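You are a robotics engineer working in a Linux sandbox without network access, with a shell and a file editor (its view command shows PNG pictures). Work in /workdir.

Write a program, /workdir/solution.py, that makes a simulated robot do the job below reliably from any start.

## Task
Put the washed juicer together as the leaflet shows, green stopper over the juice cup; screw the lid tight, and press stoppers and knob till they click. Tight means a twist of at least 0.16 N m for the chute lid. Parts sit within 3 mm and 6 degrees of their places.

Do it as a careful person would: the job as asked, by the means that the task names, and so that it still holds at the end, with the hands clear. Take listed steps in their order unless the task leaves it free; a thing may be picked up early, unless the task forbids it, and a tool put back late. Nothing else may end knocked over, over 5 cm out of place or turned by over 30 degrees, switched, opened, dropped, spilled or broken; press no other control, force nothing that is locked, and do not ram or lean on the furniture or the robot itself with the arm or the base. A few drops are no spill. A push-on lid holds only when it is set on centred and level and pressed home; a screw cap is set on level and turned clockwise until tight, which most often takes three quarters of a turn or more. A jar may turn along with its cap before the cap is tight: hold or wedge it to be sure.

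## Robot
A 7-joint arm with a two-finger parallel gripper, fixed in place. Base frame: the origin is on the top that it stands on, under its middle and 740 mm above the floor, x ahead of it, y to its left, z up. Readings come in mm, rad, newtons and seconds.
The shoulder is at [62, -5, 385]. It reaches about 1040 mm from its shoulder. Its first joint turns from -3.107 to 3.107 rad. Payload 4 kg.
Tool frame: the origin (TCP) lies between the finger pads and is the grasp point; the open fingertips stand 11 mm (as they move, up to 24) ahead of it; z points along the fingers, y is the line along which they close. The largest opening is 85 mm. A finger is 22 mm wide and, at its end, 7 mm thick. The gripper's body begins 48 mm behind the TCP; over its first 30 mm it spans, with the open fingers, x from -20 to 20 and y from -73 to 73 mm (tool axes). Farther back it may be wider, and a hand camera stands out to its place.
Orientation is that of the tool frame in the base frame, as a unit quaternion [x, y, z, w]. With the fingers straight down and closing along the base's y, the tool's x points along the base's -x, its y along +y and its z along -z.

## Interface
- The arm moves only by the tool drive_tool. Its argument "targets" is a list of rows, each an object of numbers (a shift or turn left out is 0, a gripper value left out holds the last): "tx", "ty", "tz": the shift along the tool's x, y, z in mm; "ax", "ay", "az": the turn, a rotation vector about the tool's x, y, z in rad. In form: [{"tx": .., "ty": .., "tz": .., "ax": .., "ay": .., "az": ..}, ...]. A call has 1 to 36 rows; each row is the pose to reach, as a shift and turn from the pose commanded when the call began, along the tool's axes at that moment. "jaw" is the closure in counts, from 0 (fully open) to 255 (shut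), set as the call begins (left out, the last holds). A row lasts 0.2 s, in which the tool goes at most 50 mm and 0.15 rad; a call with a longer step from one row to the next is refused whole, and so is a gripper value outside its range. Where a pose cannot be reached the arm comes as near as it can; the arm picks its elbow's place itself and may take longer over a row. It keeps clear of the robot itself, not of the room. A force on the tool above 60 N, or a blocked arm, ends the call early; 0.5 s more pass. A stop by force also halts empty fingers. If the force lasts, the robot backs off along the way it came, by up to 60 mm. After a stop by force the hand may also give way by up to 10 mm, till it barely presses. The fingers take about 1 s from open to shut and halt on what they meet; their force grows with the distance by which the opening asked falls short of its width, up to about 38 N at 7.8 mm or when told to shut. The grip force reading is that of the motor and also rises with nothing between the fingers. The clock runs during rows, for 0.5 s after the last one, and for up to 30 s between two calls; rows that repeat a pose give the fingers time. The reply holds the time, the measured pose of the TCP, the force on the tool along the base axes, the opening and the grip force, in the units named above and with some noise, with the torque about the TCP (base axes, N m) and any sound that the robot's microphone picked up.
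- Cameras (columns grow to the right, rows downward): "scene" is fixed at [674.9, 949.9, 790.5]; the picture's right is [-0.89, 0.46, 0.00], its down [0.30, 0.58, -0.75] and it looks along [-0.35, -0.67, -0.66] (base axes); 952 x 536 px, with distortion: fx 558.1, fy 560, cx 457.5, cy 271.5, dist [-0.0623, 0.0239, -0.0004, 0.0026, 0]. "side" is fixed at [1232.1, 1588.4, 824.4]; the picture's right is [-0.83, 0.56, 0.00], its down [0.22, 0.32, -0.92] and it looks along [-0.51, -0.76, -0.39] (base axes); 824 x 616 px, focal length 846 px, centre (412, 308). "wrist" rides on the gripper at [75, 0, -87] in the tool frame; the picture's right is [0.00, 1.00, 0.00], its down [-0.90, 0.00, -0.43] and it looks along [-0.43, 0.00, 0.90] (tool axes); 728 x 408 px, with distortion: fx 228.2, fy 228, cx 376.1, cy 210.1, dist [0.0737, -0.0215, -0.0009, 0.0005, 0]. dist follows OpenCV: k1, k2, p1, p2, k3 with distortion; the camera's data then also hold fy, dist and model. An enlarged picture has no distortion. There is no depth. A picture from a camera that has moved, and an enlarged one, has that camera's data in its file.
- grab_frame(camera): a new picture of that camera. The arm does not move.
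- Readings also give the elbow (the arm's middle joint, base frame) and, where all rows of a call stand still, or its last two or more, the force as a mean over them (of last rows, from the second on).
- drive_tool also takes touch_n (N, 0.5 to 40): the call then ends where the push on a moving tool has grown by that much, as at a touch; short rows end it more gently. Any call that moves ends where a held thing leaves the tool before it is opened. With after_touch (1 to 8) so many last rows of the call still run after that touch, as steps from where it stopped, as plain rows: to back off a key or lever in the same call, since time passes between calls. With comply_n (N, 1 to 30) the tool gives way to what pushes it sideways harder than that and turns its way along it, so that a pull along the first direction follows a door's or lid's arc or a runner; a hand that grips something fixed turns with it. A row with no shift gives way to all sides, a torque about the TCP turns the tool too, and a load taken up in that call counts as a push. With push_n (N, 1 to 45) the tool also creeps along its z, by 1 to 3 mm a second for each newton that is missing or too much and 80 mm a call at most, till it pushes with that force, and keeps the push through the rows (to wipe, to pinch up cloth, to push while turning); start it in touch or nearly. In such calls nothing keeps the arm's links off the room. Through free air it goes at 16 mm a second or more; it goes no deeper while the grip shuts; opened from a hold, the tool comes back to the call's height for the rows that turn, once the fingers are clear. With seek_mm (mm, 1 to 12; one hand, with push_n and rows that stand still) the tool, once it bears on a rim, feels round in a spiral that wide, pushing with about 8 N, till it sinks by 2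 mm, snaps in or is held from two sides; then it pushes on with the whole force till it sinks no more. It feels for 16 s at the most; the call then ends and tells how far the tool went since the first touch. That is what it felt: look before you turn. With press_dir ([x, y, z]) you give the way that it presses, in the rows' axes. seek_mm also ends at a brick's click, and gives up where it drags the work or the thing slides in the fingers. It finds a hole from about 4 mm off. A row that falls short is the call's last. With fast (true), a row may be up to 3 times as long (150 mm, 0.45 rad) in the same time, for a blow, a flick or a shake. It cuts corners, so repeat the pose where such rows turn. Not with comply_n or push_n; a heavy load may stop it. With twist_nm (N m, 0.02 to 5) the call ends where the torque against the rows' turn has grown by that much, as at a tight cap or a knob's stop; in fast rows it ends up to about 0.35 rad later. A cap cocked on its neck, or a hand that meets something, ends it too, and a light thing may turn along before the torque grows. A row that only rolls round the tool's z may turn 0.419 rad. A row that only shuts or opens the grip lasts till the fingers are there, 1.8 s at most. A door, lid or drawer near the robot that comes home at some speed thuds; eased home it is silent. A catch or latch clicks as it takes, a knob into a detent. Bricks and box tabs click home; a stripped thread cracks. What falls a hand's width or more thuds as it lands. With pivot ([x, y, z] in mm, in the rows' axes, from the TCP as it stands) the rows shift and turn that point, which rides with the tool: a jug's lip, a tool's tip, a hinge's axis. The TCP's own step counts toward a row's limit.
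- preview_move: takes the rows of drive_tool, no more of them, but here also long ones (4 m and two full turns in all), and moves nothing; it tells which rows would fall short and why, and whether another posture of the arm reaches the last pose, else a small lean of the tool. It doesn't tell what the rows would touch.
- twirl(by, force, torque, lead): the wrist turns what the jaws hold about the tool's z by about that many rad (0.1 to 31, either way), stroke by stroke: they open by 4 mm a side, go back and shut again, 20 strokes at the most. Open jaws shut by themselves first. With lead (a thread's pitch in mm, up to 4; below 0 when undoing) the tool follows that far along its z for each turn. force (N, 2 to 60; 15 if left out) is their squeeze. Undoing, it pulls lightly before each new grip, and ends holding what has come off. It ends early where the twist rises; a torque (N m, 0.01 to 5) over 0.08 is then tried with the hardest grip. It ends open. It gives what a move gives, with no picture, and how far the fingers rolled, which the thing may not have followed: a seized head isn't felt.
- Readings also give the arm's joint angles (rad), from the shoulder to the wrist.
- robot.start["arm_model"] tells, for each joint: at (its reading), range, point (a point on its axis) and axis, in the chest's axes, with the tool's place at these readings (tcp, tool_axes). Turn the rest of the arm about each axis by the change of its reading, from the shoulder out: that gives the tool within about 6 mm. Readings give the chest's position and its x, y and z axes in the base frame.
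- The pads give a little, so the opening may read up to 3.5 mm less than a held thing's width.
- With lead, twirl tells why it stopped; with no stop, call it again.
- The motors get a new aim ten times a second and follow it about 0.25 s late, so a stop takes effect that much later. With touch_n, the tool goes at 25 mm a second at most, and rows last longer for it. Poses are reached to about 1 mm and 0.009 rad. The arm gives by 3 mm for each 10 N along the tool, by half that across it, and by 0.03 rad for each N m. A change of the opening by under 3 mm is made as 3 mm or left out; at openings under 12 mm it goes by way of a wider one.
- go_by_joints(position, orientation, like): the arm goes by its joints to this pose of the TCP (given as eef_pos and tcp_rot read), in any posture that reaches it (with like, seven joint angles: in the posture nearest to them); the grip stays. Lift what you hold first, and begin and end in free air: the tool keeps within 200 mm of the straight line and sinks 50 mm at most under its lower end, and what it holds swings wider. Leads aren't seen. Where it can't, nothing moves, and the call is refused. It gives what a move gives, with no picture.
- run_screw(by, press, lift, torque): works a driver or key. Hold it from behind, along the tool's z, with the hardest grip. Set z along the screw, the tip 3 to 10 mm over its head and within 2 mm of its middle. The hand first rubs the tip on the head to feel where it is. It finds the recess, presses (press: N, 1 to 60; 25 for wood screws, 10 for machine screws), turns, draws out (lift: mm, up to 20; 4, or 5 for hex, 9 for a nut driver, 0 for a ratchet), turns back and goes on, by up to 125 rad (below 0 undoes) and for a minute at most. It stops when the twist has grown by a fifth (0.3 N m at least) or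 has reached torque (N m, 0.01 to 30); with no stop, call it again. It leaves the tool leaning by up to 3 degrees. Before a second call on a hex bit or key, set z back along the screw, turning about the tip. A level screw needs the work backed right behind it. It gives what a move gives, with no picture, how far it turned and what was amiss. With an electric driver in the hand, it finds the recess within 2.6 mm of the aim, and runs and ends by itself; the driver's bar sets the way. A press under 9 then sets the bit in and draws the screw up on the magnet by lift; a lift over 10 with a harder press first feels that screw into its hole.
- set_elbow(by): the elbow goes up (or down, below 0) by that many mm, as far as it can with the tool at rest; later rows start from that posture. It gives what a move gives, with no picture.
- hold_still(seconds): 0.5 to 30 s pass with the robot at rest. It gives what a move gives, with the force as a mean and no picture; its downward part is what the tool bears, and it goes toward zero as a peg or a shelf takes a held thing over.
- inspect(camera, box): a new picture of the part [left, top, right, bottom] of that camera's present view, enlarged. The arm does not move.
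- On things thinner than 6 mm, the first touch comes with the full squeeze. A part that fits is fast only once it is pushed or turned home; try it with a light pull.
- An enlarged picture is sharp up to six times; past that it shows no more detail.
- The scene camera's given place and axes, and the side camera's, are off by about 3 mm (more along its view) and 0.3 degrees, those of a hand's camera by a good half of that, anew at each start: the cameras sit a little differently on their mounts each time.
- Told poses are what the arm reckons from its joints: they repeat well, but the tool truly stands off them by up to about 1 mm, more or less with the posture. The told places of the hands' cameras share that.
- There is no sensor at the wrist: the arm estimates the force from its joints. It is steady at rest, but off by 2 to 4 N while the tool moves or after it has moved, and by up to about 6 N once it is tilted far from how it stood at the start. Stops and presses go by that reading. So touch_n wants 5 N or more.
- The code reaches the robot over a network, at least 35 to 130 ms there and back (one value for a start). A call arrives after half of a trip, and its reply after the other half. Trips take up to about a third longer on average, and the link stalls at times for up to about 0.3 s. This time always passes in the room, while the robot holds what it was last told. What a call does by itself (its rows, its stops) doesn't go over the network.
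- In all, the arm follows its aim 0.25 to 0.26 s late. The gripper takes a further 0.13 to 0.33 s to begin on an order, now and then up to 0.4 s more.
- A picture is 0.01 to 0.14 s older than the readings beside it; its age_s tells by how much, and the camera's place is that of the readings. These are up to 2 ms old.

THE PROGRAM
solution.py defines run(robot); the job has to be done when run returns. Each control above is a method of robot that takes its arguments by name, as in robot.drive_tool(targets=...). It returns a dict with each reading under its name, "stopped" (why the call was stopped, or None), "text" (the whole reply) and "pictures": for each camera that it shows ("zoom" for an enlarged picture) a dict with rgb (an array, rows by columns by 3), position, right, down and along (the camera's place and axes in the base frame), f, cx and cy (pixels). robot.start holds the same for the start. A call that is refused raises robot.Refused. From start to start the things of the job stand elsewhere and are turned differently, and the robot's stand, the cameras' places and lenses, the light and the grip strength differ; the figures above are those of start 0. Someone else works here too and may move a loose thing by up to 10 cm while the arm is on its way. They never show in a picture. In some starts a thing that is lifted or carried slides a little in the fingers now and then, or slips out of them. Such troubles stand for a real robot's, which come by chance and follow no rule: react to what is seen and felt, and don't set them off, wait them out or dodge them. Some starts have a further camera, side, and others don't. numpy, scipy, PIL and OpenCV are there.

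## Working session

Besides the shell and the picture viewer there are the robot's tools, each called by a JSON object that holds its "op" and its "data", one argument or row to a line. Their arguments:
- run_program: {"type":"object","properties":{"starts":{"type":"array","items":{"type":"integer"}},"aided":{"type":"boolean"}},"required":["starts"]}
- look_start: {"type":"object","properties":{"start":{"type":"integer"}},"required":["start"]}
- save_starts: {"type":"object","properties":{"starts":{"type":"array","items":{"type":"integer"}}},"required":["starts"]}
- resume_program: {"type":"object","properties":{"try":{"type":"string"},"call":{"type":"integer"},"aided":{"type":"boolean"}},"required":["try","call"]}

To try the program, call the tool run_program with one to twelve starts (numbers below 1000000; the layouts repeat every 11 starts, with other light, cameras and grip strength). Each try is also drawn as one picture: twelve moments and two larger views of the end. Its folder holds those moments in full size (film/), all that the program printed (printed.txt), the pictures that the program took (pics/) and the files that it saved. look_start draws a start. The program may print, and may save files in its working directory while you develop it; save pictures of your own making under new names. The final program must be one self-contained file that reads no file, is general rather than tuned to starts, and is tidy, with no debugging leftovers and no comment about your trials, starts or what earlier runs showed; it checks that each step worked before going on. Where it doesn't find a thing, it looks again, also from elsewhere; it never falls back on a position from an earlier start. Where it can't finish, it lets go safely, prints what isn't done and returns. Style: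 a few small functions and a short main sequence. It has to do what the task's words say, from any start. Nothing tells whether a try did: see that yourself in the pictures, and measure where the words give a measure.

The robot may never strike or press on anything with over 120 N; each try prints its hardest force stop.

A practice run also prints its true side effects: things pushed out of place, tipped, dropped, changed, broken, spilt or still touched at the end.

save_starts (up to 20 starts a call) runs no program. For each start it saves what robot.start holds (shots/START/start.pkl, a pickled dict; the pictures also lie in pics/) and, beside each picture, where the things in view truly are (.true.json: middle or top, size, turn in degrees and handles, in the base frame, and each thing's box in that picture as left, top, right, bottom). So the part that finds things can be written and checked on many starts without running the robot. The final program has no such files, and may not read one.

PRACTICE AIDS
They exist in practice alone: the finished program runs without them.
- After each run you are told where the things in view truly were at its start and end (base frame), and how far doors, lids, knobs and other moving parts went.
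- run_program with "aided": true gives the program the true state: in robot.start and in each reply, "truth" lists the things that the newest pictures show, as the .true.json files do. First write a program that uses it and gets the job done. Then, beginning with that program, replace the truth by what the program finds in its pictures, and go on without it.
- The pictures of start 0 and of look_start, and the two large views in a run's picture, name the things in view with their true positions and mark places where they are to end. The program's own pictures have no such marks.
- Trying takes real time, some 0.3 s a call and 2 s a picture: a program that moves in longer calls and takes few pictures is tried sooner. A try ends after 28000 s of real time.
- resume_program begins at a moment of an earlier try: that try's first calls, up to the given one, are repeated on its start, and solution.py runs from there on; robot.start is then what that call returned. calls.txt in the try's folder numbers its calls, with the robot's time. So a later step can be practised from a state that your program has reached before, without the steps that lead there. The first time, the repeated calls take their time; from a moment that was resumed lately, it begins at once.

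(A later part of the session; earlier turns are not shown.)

View /workdir/runs/002_start0/pics/001_zoom.png

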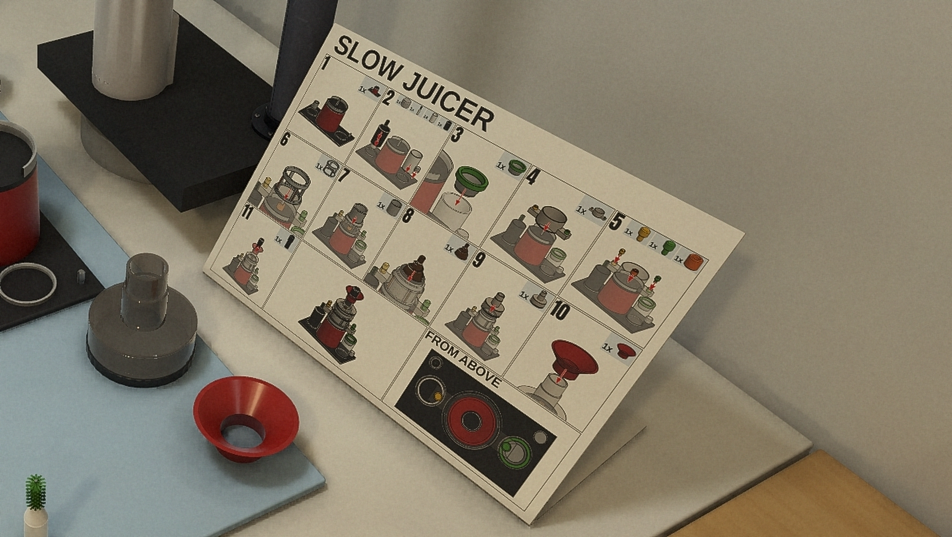

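View /workdir/runs/002_start0/pics/006_zoom.png

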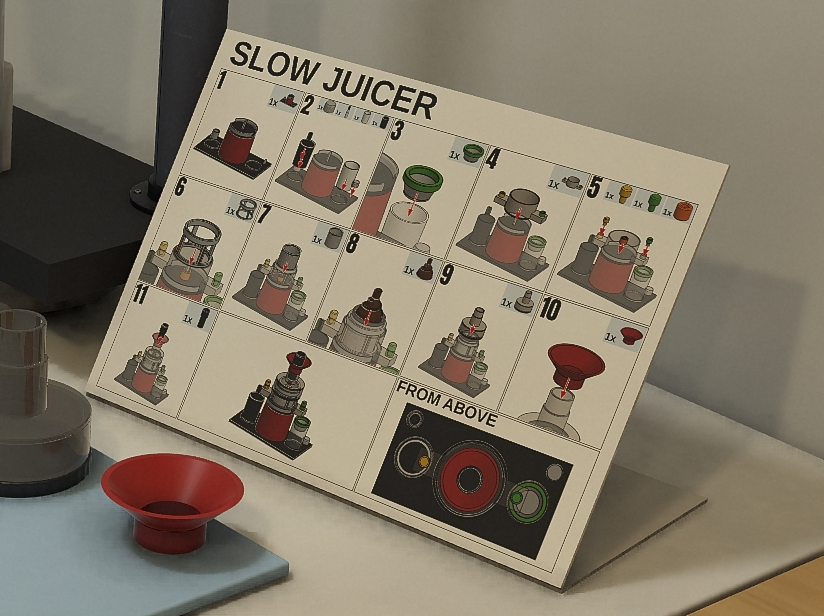

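View /workdir/runs/002_start0/pics/011_zoom.png

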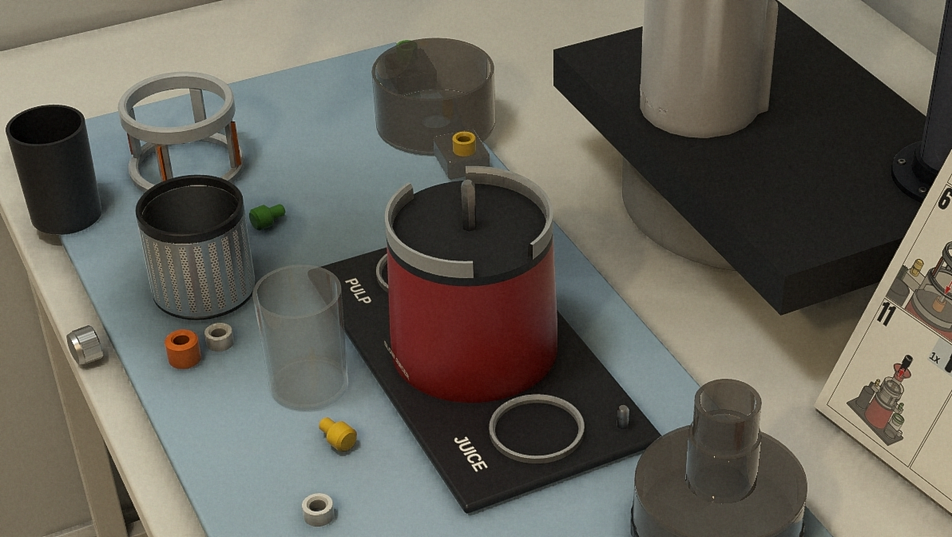

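View /workdir/runs/002_start0/film.png

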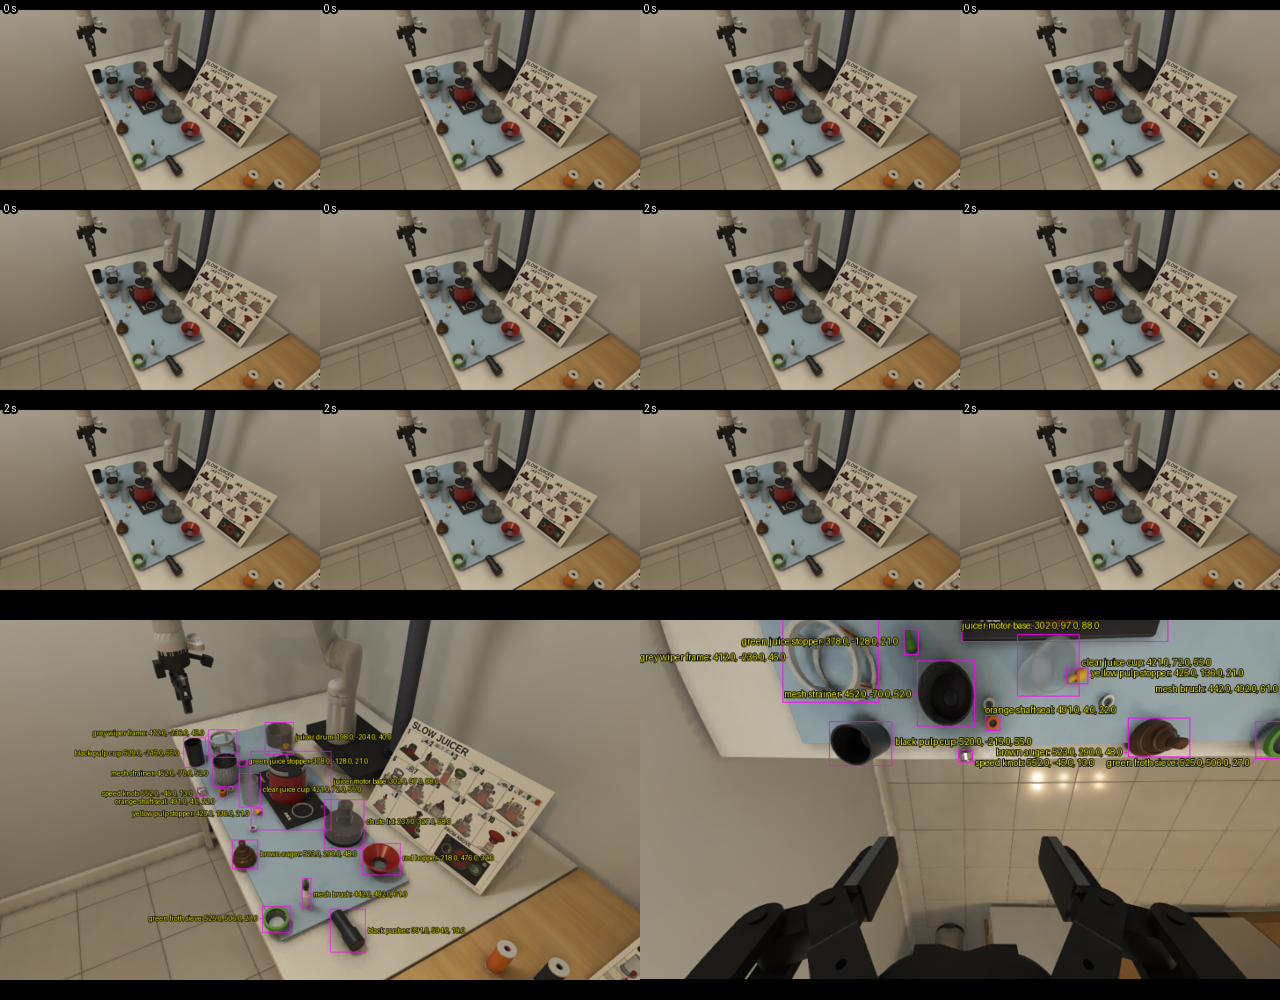

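```bash
cd /workdir; python3 - <<'E'
from PIL import Image
import json
ims=[Image.open(f'runs/002_start0/pics/{i:03d}_zoom.png') for i in (7,8,9,10)]
W,H=ims[0].size
o=Image.new('RGB',(2*W,2*H))
for i,m in enumerate(ims): o.paste(m,((i%2)*W,(i//2)*H))
o.save('pics/leaf.png')
for k,ss in enumerate([(1,2,3,4),(5,6,7,8),(9,10,0,0)]):
    ims=[Image.open(f'shots/{s}/pics/000_scene.png') for s in ss]
    print([m.size for m in ims])
    o=Image.new('RGB',(2*960,2*600))
    for i,m in enumerate(ims): o.paste(m,((i%2)*960,(i//2)*600))
    o.save(f'pics/sc{k}.png')
import pickle
for s in range(11):
    d=pickle.load(open(f'shots/{s}/start.pkl','rb'))
    print(s,d['eef_pos'],d['tcp_rot'],d['joint angles'],d['chest position'],d['chest axes'][0])
    for c,p in d['pictures'].items(): print('   ',c,p['rgb'].shape,{k:v for k,v in p.items() if k!='rgb'})
E
```

```text
[(952, 536), (952, 536), (952, 536), (952, 536)]
[(952, 536), (952, 536), (952, 536), (952, 536)]
[(952, 536), (952, 536), (952, 536), (952, 536)]
0 [542.2, -36.5, 329.8] [0.0, 1.0, 0.0, 0.0] [0.414, 0.555, 0.798, 1.506, -0.408, 1.253, -2.705] [-0.0, -0.1, 384.8] [1.0, -0.0002, 0.0]
    scene (536, 952, 3) {'position': array([674.9, 949.9, 790.5]), 'right': array([-0.8864,  0.4629,  0.    ]), 'down': array([ 0.3043,  0.5828, -0.7535]), 'along': array([-0.3488, -0.6679, -0.6574]), 'f': 558.1, 'cx': 457.5, 'cy': 271.5, 'fy': 560.0, 'dist': array([-0.0623,  0.0239, -0.0004,  0.0026,  0.    ]), 'model': 'radial', 'age_s': 0.037}
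    wrist (408, 728, 3) {'position': array([466.6, -36.7, 417.1]), 'right': array([2.0e-04, 1.0e+00, 1.1e-03]), 'down': array([ 9.028e-01, -6.000e-04,  4.302e-01]), 'along': array([ 4.302e-01,  9.000e-04, -9.028e-01]), 'f': 228.2, 'cx': 376.1, 'cy': 210.1, 'fy': 228.0, 'dist': array([ 0.0737, -0.0215, -0.0009,  0.0005,  0.    ]), 'model': 'radial', 'age_s': 0.043}
    side (616, 824, 3) {'position': array([1232.1, 1588.4,  824.4]), 'right': array([-0.8295,  0.5585,  0.    ]), 'down': array([ 0.2166,  0.3217, -0.9217]), 'along': array([-0.5148, -0.7646, -0.3879]), 'f': 846.2, 'cx': 412.0, 'cy': 308.0, 'age_s': 0.032}
1 [428.7, -333.9, 336.4] [-0.001, 1.0, 0.0, 0.0] [-0.656, 0.499, 0.131, 1.424, -0.066, 1.222, -2.346] [0.0, -0.1, 385.0] [1.0, 0.0, 0.0]
    scene (536, 952, 3) {'position': array([ 994.5, -711.4,  969.1]), 'right': array([0.5481, 0.8364, 0.    ]), 'down': array([ 0.6526, -0.4277, -0.6254]), 'along': array([-0.5231,  0.3428, -0.7803]), 'f': 591.1, 'cx': 457.5, 'cy': 271.5, 'fy': 593.2, 'dist': array([-0.0623,  0.0239, -0.0004,  0.0026,  0.    ]), 'model': 'radial', 'age_s': 0.036}
    wrist (408, 728, 3) {'position': array([ 354.2, -334.3,  423.9]), 'right': array([-1.3e-03,  1.0e+00,  2.0e-04]), 'down': array([0.9025, 0.0011, 0.4306]), 'along': array([ 4.306e-01,  7.000e-04, -9.025e-01]), 'f': 228.2, 'cx': 376.1, 'cy': 210.1, 'fy': 228.0, 'dist': array([ 0.0737, -0.0215, -0.0009,  0.0005,  0.    ]), 'model': 'radial', 'age_s': 0.041}
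    side (616, 824, 3) {'position': array([1568.4, -731.7,  743.5]), 'right': array([0.352, 0.936, 0.   ]), 'down': array([ 0.4321, -0.1625, -0.8871]), 'along': array([-0.8303,  0.3122, -0.4617]), 'f': 846.2, 'cx': 412.0, 'cy': 308.0, 'age_s': 0.035}
2 [503.8, 91.6, 316.9] [0.0, 1.0, -0.001, 0.0] [-0.394, 0.616, -0.976, 1.593, 0.536, 1.222, 2.459] [-0.1, 0.0, 384.8] [1.0, 0.0, 0.0]
    scene (536, 952, 3) {'position': array([ 872.2, 1237.9,  960.4]), 'right': array([-0.8916,  0.4529,  0.    ]), 'down': array([ 0.2701,  0.5316, -0.8028]), 'along': array([-0.3636, -0.7157, -0.5963]), 'f': 694.5, 'cx': 457.5, 'cy': 271.5, 'fy': 696.9, 'dist': array([-0.0623,  0.0239, -0.0004,  0.0026,  0.    ]), 'model': 'radial', 'age_s': 0.03}
    wrist (408, 728, 3) {'position': array([428.6,  91.3, 404.3]), 'right': array([-8.e-04,  1.e+00, -5.e-04]), 'down': array([9.030e-01, 9.000e-04, 4.298e-01]), 'along': array([ 4.298e-01, -1.000e-04, -9.030e-01]), 'f': 228.2, 'cx': 376.1, 'cy': 210.1, 'fy': 228.0, 'dist': array([ 0.0737, -0.0215, -0.0009,  0.0005,  0.    ]), 'model': 'radial', 'age_s': 0.043}
    side (616, 824, 3) {'position': array([1591.2, 1319.4,  892.4]), 'right': array([-0.6759,  0.737 ,  0.    ]), 'down': array([ 0.3019,  0.2769, -0.9122]), 'along': array([-0.6723, -0.6166, -0.4097]), 'f': 846.2, 'cx': 412.0, 'cy': 308.0, 'age_s': 0.047}
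3 [382.1, 353.2, 383.5] [0.0, 1.0, 0.0, 0.001] [0.901, 0.421, 0.11, 1.395, -0.045, 1.328, 2.351] [-0.1, -0.0, 384.9] [1.0, -0.0002, 0.0]
    scene (536, 952, 3) {'position': array([843.7, 985.2, 743.9]), 'right': array([-0.8661,  0.4999,  0.    ]), 'down': array([ 0.33  ,  0.5717, -0.7512]), 'along': array([-0.3755, -0.6506, -0.6601]), 'f': 527.2, 'cx': 457.5, 'cy': 271.5, 'fy': 529.1, 'dist': array([-0.0623,  0.0239, -0.0004,  0.0026,  0.    ]), 'model': 'radial', 'age_s': 0.095}
    wrist (408, 728, 3) {'position': array([306.5, 353. , 470.6]), 'right': array([ 0.0017,  1.    , -0.001 ]), 'down': array([ 0.9016, -0.0011,  0.4325]), 'along': array([ 0.4325, -0.0016, -0.9016]), 'f': 228.2, 'cx': 376.1, 'cy': 210.1, 'fy': 228.0, 'dist': array([ 0.0737, -0.0215, -0.0009,  0.0005,  0.    ]), 'model': 'radial', 'age_s': 0.041}
    side (616, 824, 3) {'position': array([1565.6, 1407.7,  892.9]), 'right': array([-0.7197,  0.6943,  0.    ]), 'down': array([ 0.3078,  0.319 , -0.8964]), 'along': array([-0.6223, -0.6451, -0.4433]), 'f': 846.2, 'cx': 412.0, 'cy': 308.0, 'age_s': 0.124}
4 [438.0, 130.6, 311.3] [0.0, 1.0, 0.0, 0.0] [-0.272, 0.45, -0.848, 1.778, 0.377, 1.084, 2.435] [0.1, -0.0, 384.8] [1.0, 0.0, 0.0]
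    scene (536, 952, 3) {'position': array([1129.6,  294.1, 1281.4]), 'right': array([-0.4054,  0.9141,  0.    ]), 'down': array([ 0.7593,  0.3368, -0.5568]), 'along': array([-0.509 , -0.2258, -0.8306]), 'f': 641.6, 'cx': 457.5, 'cy': 271.5, 'fy': 643.9, 'dist': array([-0.0623,  0.0239, -0.0004,  0.0026,  0.    ]), 'model': 'radial', 'age_s': 0.121}
    wrist (408, 728, 3) {'position': array([363.2, 130. , 398.8]), 'right': array([ 7.e-04,  1.e+00, -1.e-04]), 'down': array([ 9.027e-01, -6.000e-04,  4.301e-01]), 'along': array([ 4.301e-01, -5.000e-04, -9.027e-01]), 'f': 228.2, 'cx': 376.1, 'cy': 210.1, 'fy': 228.0, 'dist': array([ 0.0737, -0.0215, -0.0009,  0.0005,  0.    ]), 'model': 'radial', 'age_s': 0.039}
    side (616, 824, 3) {'position': array([991.8, 650.2, 504. ]), 'right': array([-0.8117,  0.5841,  0.    ]), 'down': array([ 0.2452,  0.3407, -0.9076]), 'along': array([-0.5301, -0.7367, -0.4197]), 'f': 667.1, 'cx': 412.0, 'cy': 308.0, 'age_s': 0.06}
5 [345.6, 303.6, 387.2] [-0.001, 1.0, 0.0, 0.001] [0.764, 0.283, -0.065, 1.588, 0.019, 1.272, 2.309] [0.0, 0.1, 384.9] [1.0, 0.0, 0.0]
    scene (536, 952, 3) {'position': array([ 968.7, -316.6,  900. ]), 'right': array([0.7144, 0.6998, 0.    ]), 'down': array([ 0.5161, -0.5269, -0.6753]), 'along': array([-0.4725,  0.4824, -0.7376]), 'f': 591.3, 'cx': 457.5, 'cy': 271.5, 'fy': 593.4, 'dist': array([-0.0623,  0.0239, -0.0004,  0.0026,  0.    ]), 'model': 'radial', 'age_s': 0.042}
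    wrist (408, 728, 3) {'position': array([270.9, 303.6, 474.3]), 'right': array([-1.8e-03,  1.0e+00,  2.0e-04]), 'down': array([0.9028, 0.0015, 0.4301]), 'along': array([ 0.4301,  0.001 , -0.9028]), 'f': 228.2, 'cx': 376.1, 'cy': 210.1, 'fy': 228.0, 'dist': array([ 0.0737, -0.0215, -0.0009,  0.0005,  0.    ]), 'model': 'radial', 'age_s': 0.025}
    side (616, 824, 3) {'position': array([1187. ,  844.4,  492.7]), 'right': array([-0.6047,  0.7964,  0.    ]), 'down': array([ 0.2709,  0.2057, -0.9404]), 'along': array([-0.7489, -0.5686, -0.3402]), 'f': 786.8, 'cx': 412.0, 'cy': 308.0, 'age_s': 0.039}
6 [540.8, -54.2, 294.0] [0.0, 1.0, 0.0, 0.001] [0.447, 0.642, 0.935, 1.573, -0.543, 1.204, -2.552] [0.1, 0.0, 384.8] [1.0, 0.0002, 0.0]
    scene (536, 952, 3) {'position': array([1338.5,  142.5,  775.2]), 'right': array([-0.201 ,  0.9796,  0.    ]), 'down': array([ 0.6278,  0.1288, -0.7677]), 'along': array([-0.752 , -0.1543, -0.6409]), 'f': 548.4, 'cx': 457.5, 'cy': 271.5, 'fy': 550.3, 'dist': array([-0.0623,  0.0239, -0.0004,  0.0026,  0.    ]), 'model': 'radial', 'age_s': 0.047}
    wrist (408, 728, 3) {'position': array([466.1, -54.1, 381.3]), 'right': array([-0.0022,  1.    , -0.001 ]), 'down': array([0.9026, 0.0025, 0.4304]), 'along': array([ 4.304e-01,  1.000e-04, -9.026e-01]), 'f': 228.2, 'cx': 376.1, 'cy': 210.1, 'fy': 228.0, 'dist': array([ 0.0737, -0.0215, -0.0009,  0.0005,  0.    ]), 'model': 'radial', 'age_s': 0.047}
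    side (616, 824, 3) {'position': array([2154.7,  430.1,  606.7]), 'right': array([-0.2702,  0.9628,  0.    ]), 'down': array([ 0.2611,  0.0733, -0.9625]), 'along': array([-0.9267, -0.2601, -0.2712]), 'f': 846.2, 'cx': 412.0, 'cy': 308.0, 'age_s': 0.041}
7 [543.4, 0.7, 348.7] [0.0, 1.0, 0.0, 0.0] [-0.531, 0.628, -0.929, 1.426, 0.506, 1.337, 2.721] [0.1, 0.1, 384.6] [1.0, 0.0002, 0.0]
    scene (536, 952, 3) {'position': array([1324.7,  107.6,  726.7]), 'right': array([-0.2387,  0.9711,  0.    ]), 'down': array([ 0.5715,  0.1405, -0.8085]), 'along': array([-0.7851, -0.193 , -0.5885]), 'f': 658.5, 'cx': 457.5, 'cy': 271.5, 'fy': 660.7, 'dist': array([-0.0623,  0.0239, -0.0004,  0.0026,  0.    ]), 'model': 'radial', 'age_s': 0.042}
    wrist (408, 728, 3) {'position': array([468.8,   0.8, 435.9]), 'right': array([-1.3e-03,  1.0e+00, -3.0e-04]), 'down': array([0.9024, 0.0013, 0.4308]), 'along': array([ 4.308e-01,  3.000e-04, -9.024e-01]), 'f': 228.2, 'cx': 376.1, 'cy': 210.1, 'fy': 228.0, 'dist': array([ 0.0737, -0.0215, -0.0009,  0.0005,  0.    ]), 'model': 'radial', 'age_s': 0.019}
    side (616, 824, 3) {'position': array([2036.4,  370.2,  884.9]), 'right': array([-0.293 ,  0.9561,  0.    ]), 'down': array([ 0.4015,  0.123 , -0.9076]), 'along': array([-0.8677, -0.266 , -0.4199]), 'f': 846.2, 'cx': 412.0, 'cy': 308.0, 'age_s': 0.043}
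8 [429.4, 189.2, 310.6] [0.0, 1.0, 0.001, 0.0] [0.024, 0.424, -0.625, 1.737, 0.278, 1.068, 2.4] [-0.2, 0.1, 384.8] [1.0, 0.0, 0.0]
    scene (536, 952, 3) {'position': array([ 739.3, 1055.4,  859.2]), 'right': array([-0.9392,  0.3433,  0.    ]), 'down': array([ 0.2264,  0.6195, -0.7516]), 'along': array([-0.258 , -0.7059, -0.6596]), 'f': 601.8, 'cx': 457.5, 'cy': 271.5, 'fy': 603.9, 'dist': array([-0.0623,  0.0239, -0.0004,  0.0026,  0.    ]), 'model': 'radial', 'age_s': 0.044}
    wrist (408, 728, 3) {'position': array([353.8, 189.4, 398.1]), 'right': array([0.0012, 1.    , 0.0013]), 'down': array([ 0.9027, -0.0016,  0.4303]), 'along': array([ 4.303e-01,  7.000e-04, -9.027e-01]), 'f': 228.2, 'cx': 376.1, 'cy': 210.1, 'fy': 228.0, 'dist': array([ 0.0737, -0.0215, -0.0009,  0.0005,  0.    ]), 'model': 'radial', 'age_s': 0.018}
    side (616, 824, 3) {'position': array([ 706.1, 1598.3,  492.5]), 'right': array([-0.9834,  0.1814,  0.    ]), 'down': array([ 0.0453,  0.2453, -0.9684]), 'along': array([-0.1757, -0.9523, -0.2495]), 'f': 846.2, 'cx': 412.0, 'cy': 308.0, 'age_s': 0.032}
9 [414.1, 252.9, 323.0] [0.0, 1.0, 0.0, 0.0] [0.304, 0.421, -0.447, 1.653, 0.197, 1.114, 2.335] [0.0, -0.1, 384.6] [1.0, -0.0002, 0.0]
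    scene (536, 952, 3) {'position': array([ 572.7, 1066. ,  763.9]), 'right': array([-0.9812,  0.1932,  0.    ]), 'down': array([ 0.1225,  0.6223, -0.7732]), 'along': array([-0.1494, -0.7586, -0.6342]), 'f': 535.2, 'cx': 457.5, 'cy': 271.5, 'fy': 537.1, 'dist': array([-0.0623,  0.0239, -0.0004,  0.0026,  0.    ]), 'model': 'radial', 'age_s': 0.024}
    wrist (408, 728, 3) {'position': array([338.8, 253.5, 410.4]), 'right': array([9.0e-04, 1.0e+00, 2.9e-03]), 'down': array([ 0.9024, -0.002 ,  0.4308]), 'along': array([ 0.4308,  0.0023, -0.9024]), 'f': 228.2, 'cx': 376.1, 'cy': 210.1, 'fy': 228.0, 'dist': array([ 0.0737, -0.0215, -0.0009,  0.0005,  0.    ]), 'model': 'radial', 'age_s': 0.019}
    side (616, 824, 3) {'position': array([1066.5, 1381.6,  612.1]), 'right': array([-0.8694,  0.4941,  0.    ]), 'down': array([ 0.1803,  0.3173, -0.931 ]), 'along': array([-0.46  , -0.8095, -0.365 ]), 'f': 846.2, 'cx': 412.0, 'cy': 308.0, 'age_s': 0.035}
10 [372.7, -217.6, 308.6] [0.0, 1.0, 0.0, 0.0] [-0.328, 0.286, 0.36, 1.873, -0.119, 1.002, -2.403] [0.0, -0.1, 384.7] [1.0, 0.0002, 0.0]
    scene (536, 952, 3) {'position': array([1469.8,    1.9, 1096.5]), 'right': array([-0.139 ,  0.9903,  0.    ]), 'down': array([ 0.7219,  0.1013, -0.6845]), 'along': array([-0.6779, -0.0951, -0.729 ]), 'f': 694.5, 'cx': 457.5, 'cy': 271.5, 'fy': 696.9, 'dist': array([-0.0623,  0.0239, -0.0004,  0.0026,  0.    ]), 'model': 'radial', 'age_s': 0.121}
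    wrist (408, 728, 3) {'position': array([ 297.7, -217.4,  395.7]), 'right': array([-0.0011,  1.    ,  0.0012]), 'down': array([9.034e-01, 6.000e-04, 4.287e-01]), 'along': array([ 0.4287,  0.0016, -0.9034]), 'f': 228.2, 'cx': 376.1, 'cy': 210.1, 'fy': 228.0, 'dist': array([ 0.0737, -0.0215, -0.0009,  0.0005,  0.    ]), 'model': 'radial', 'age_s': 0.132}
    side (616, 824, 3) {'position': array([1263.6,  409.7,  460.2]), 'right': array([-0.5521,  0.8338,  0.    ]), 'down': array([ 0.3188,  0.2111, -0.924 ]), 'along': array([-0.7704, -0.5101, -0.3824]), 'f': 656.4, 'cx': 412.0, 'cy': 308.0, 'age_s': 0.141}
```

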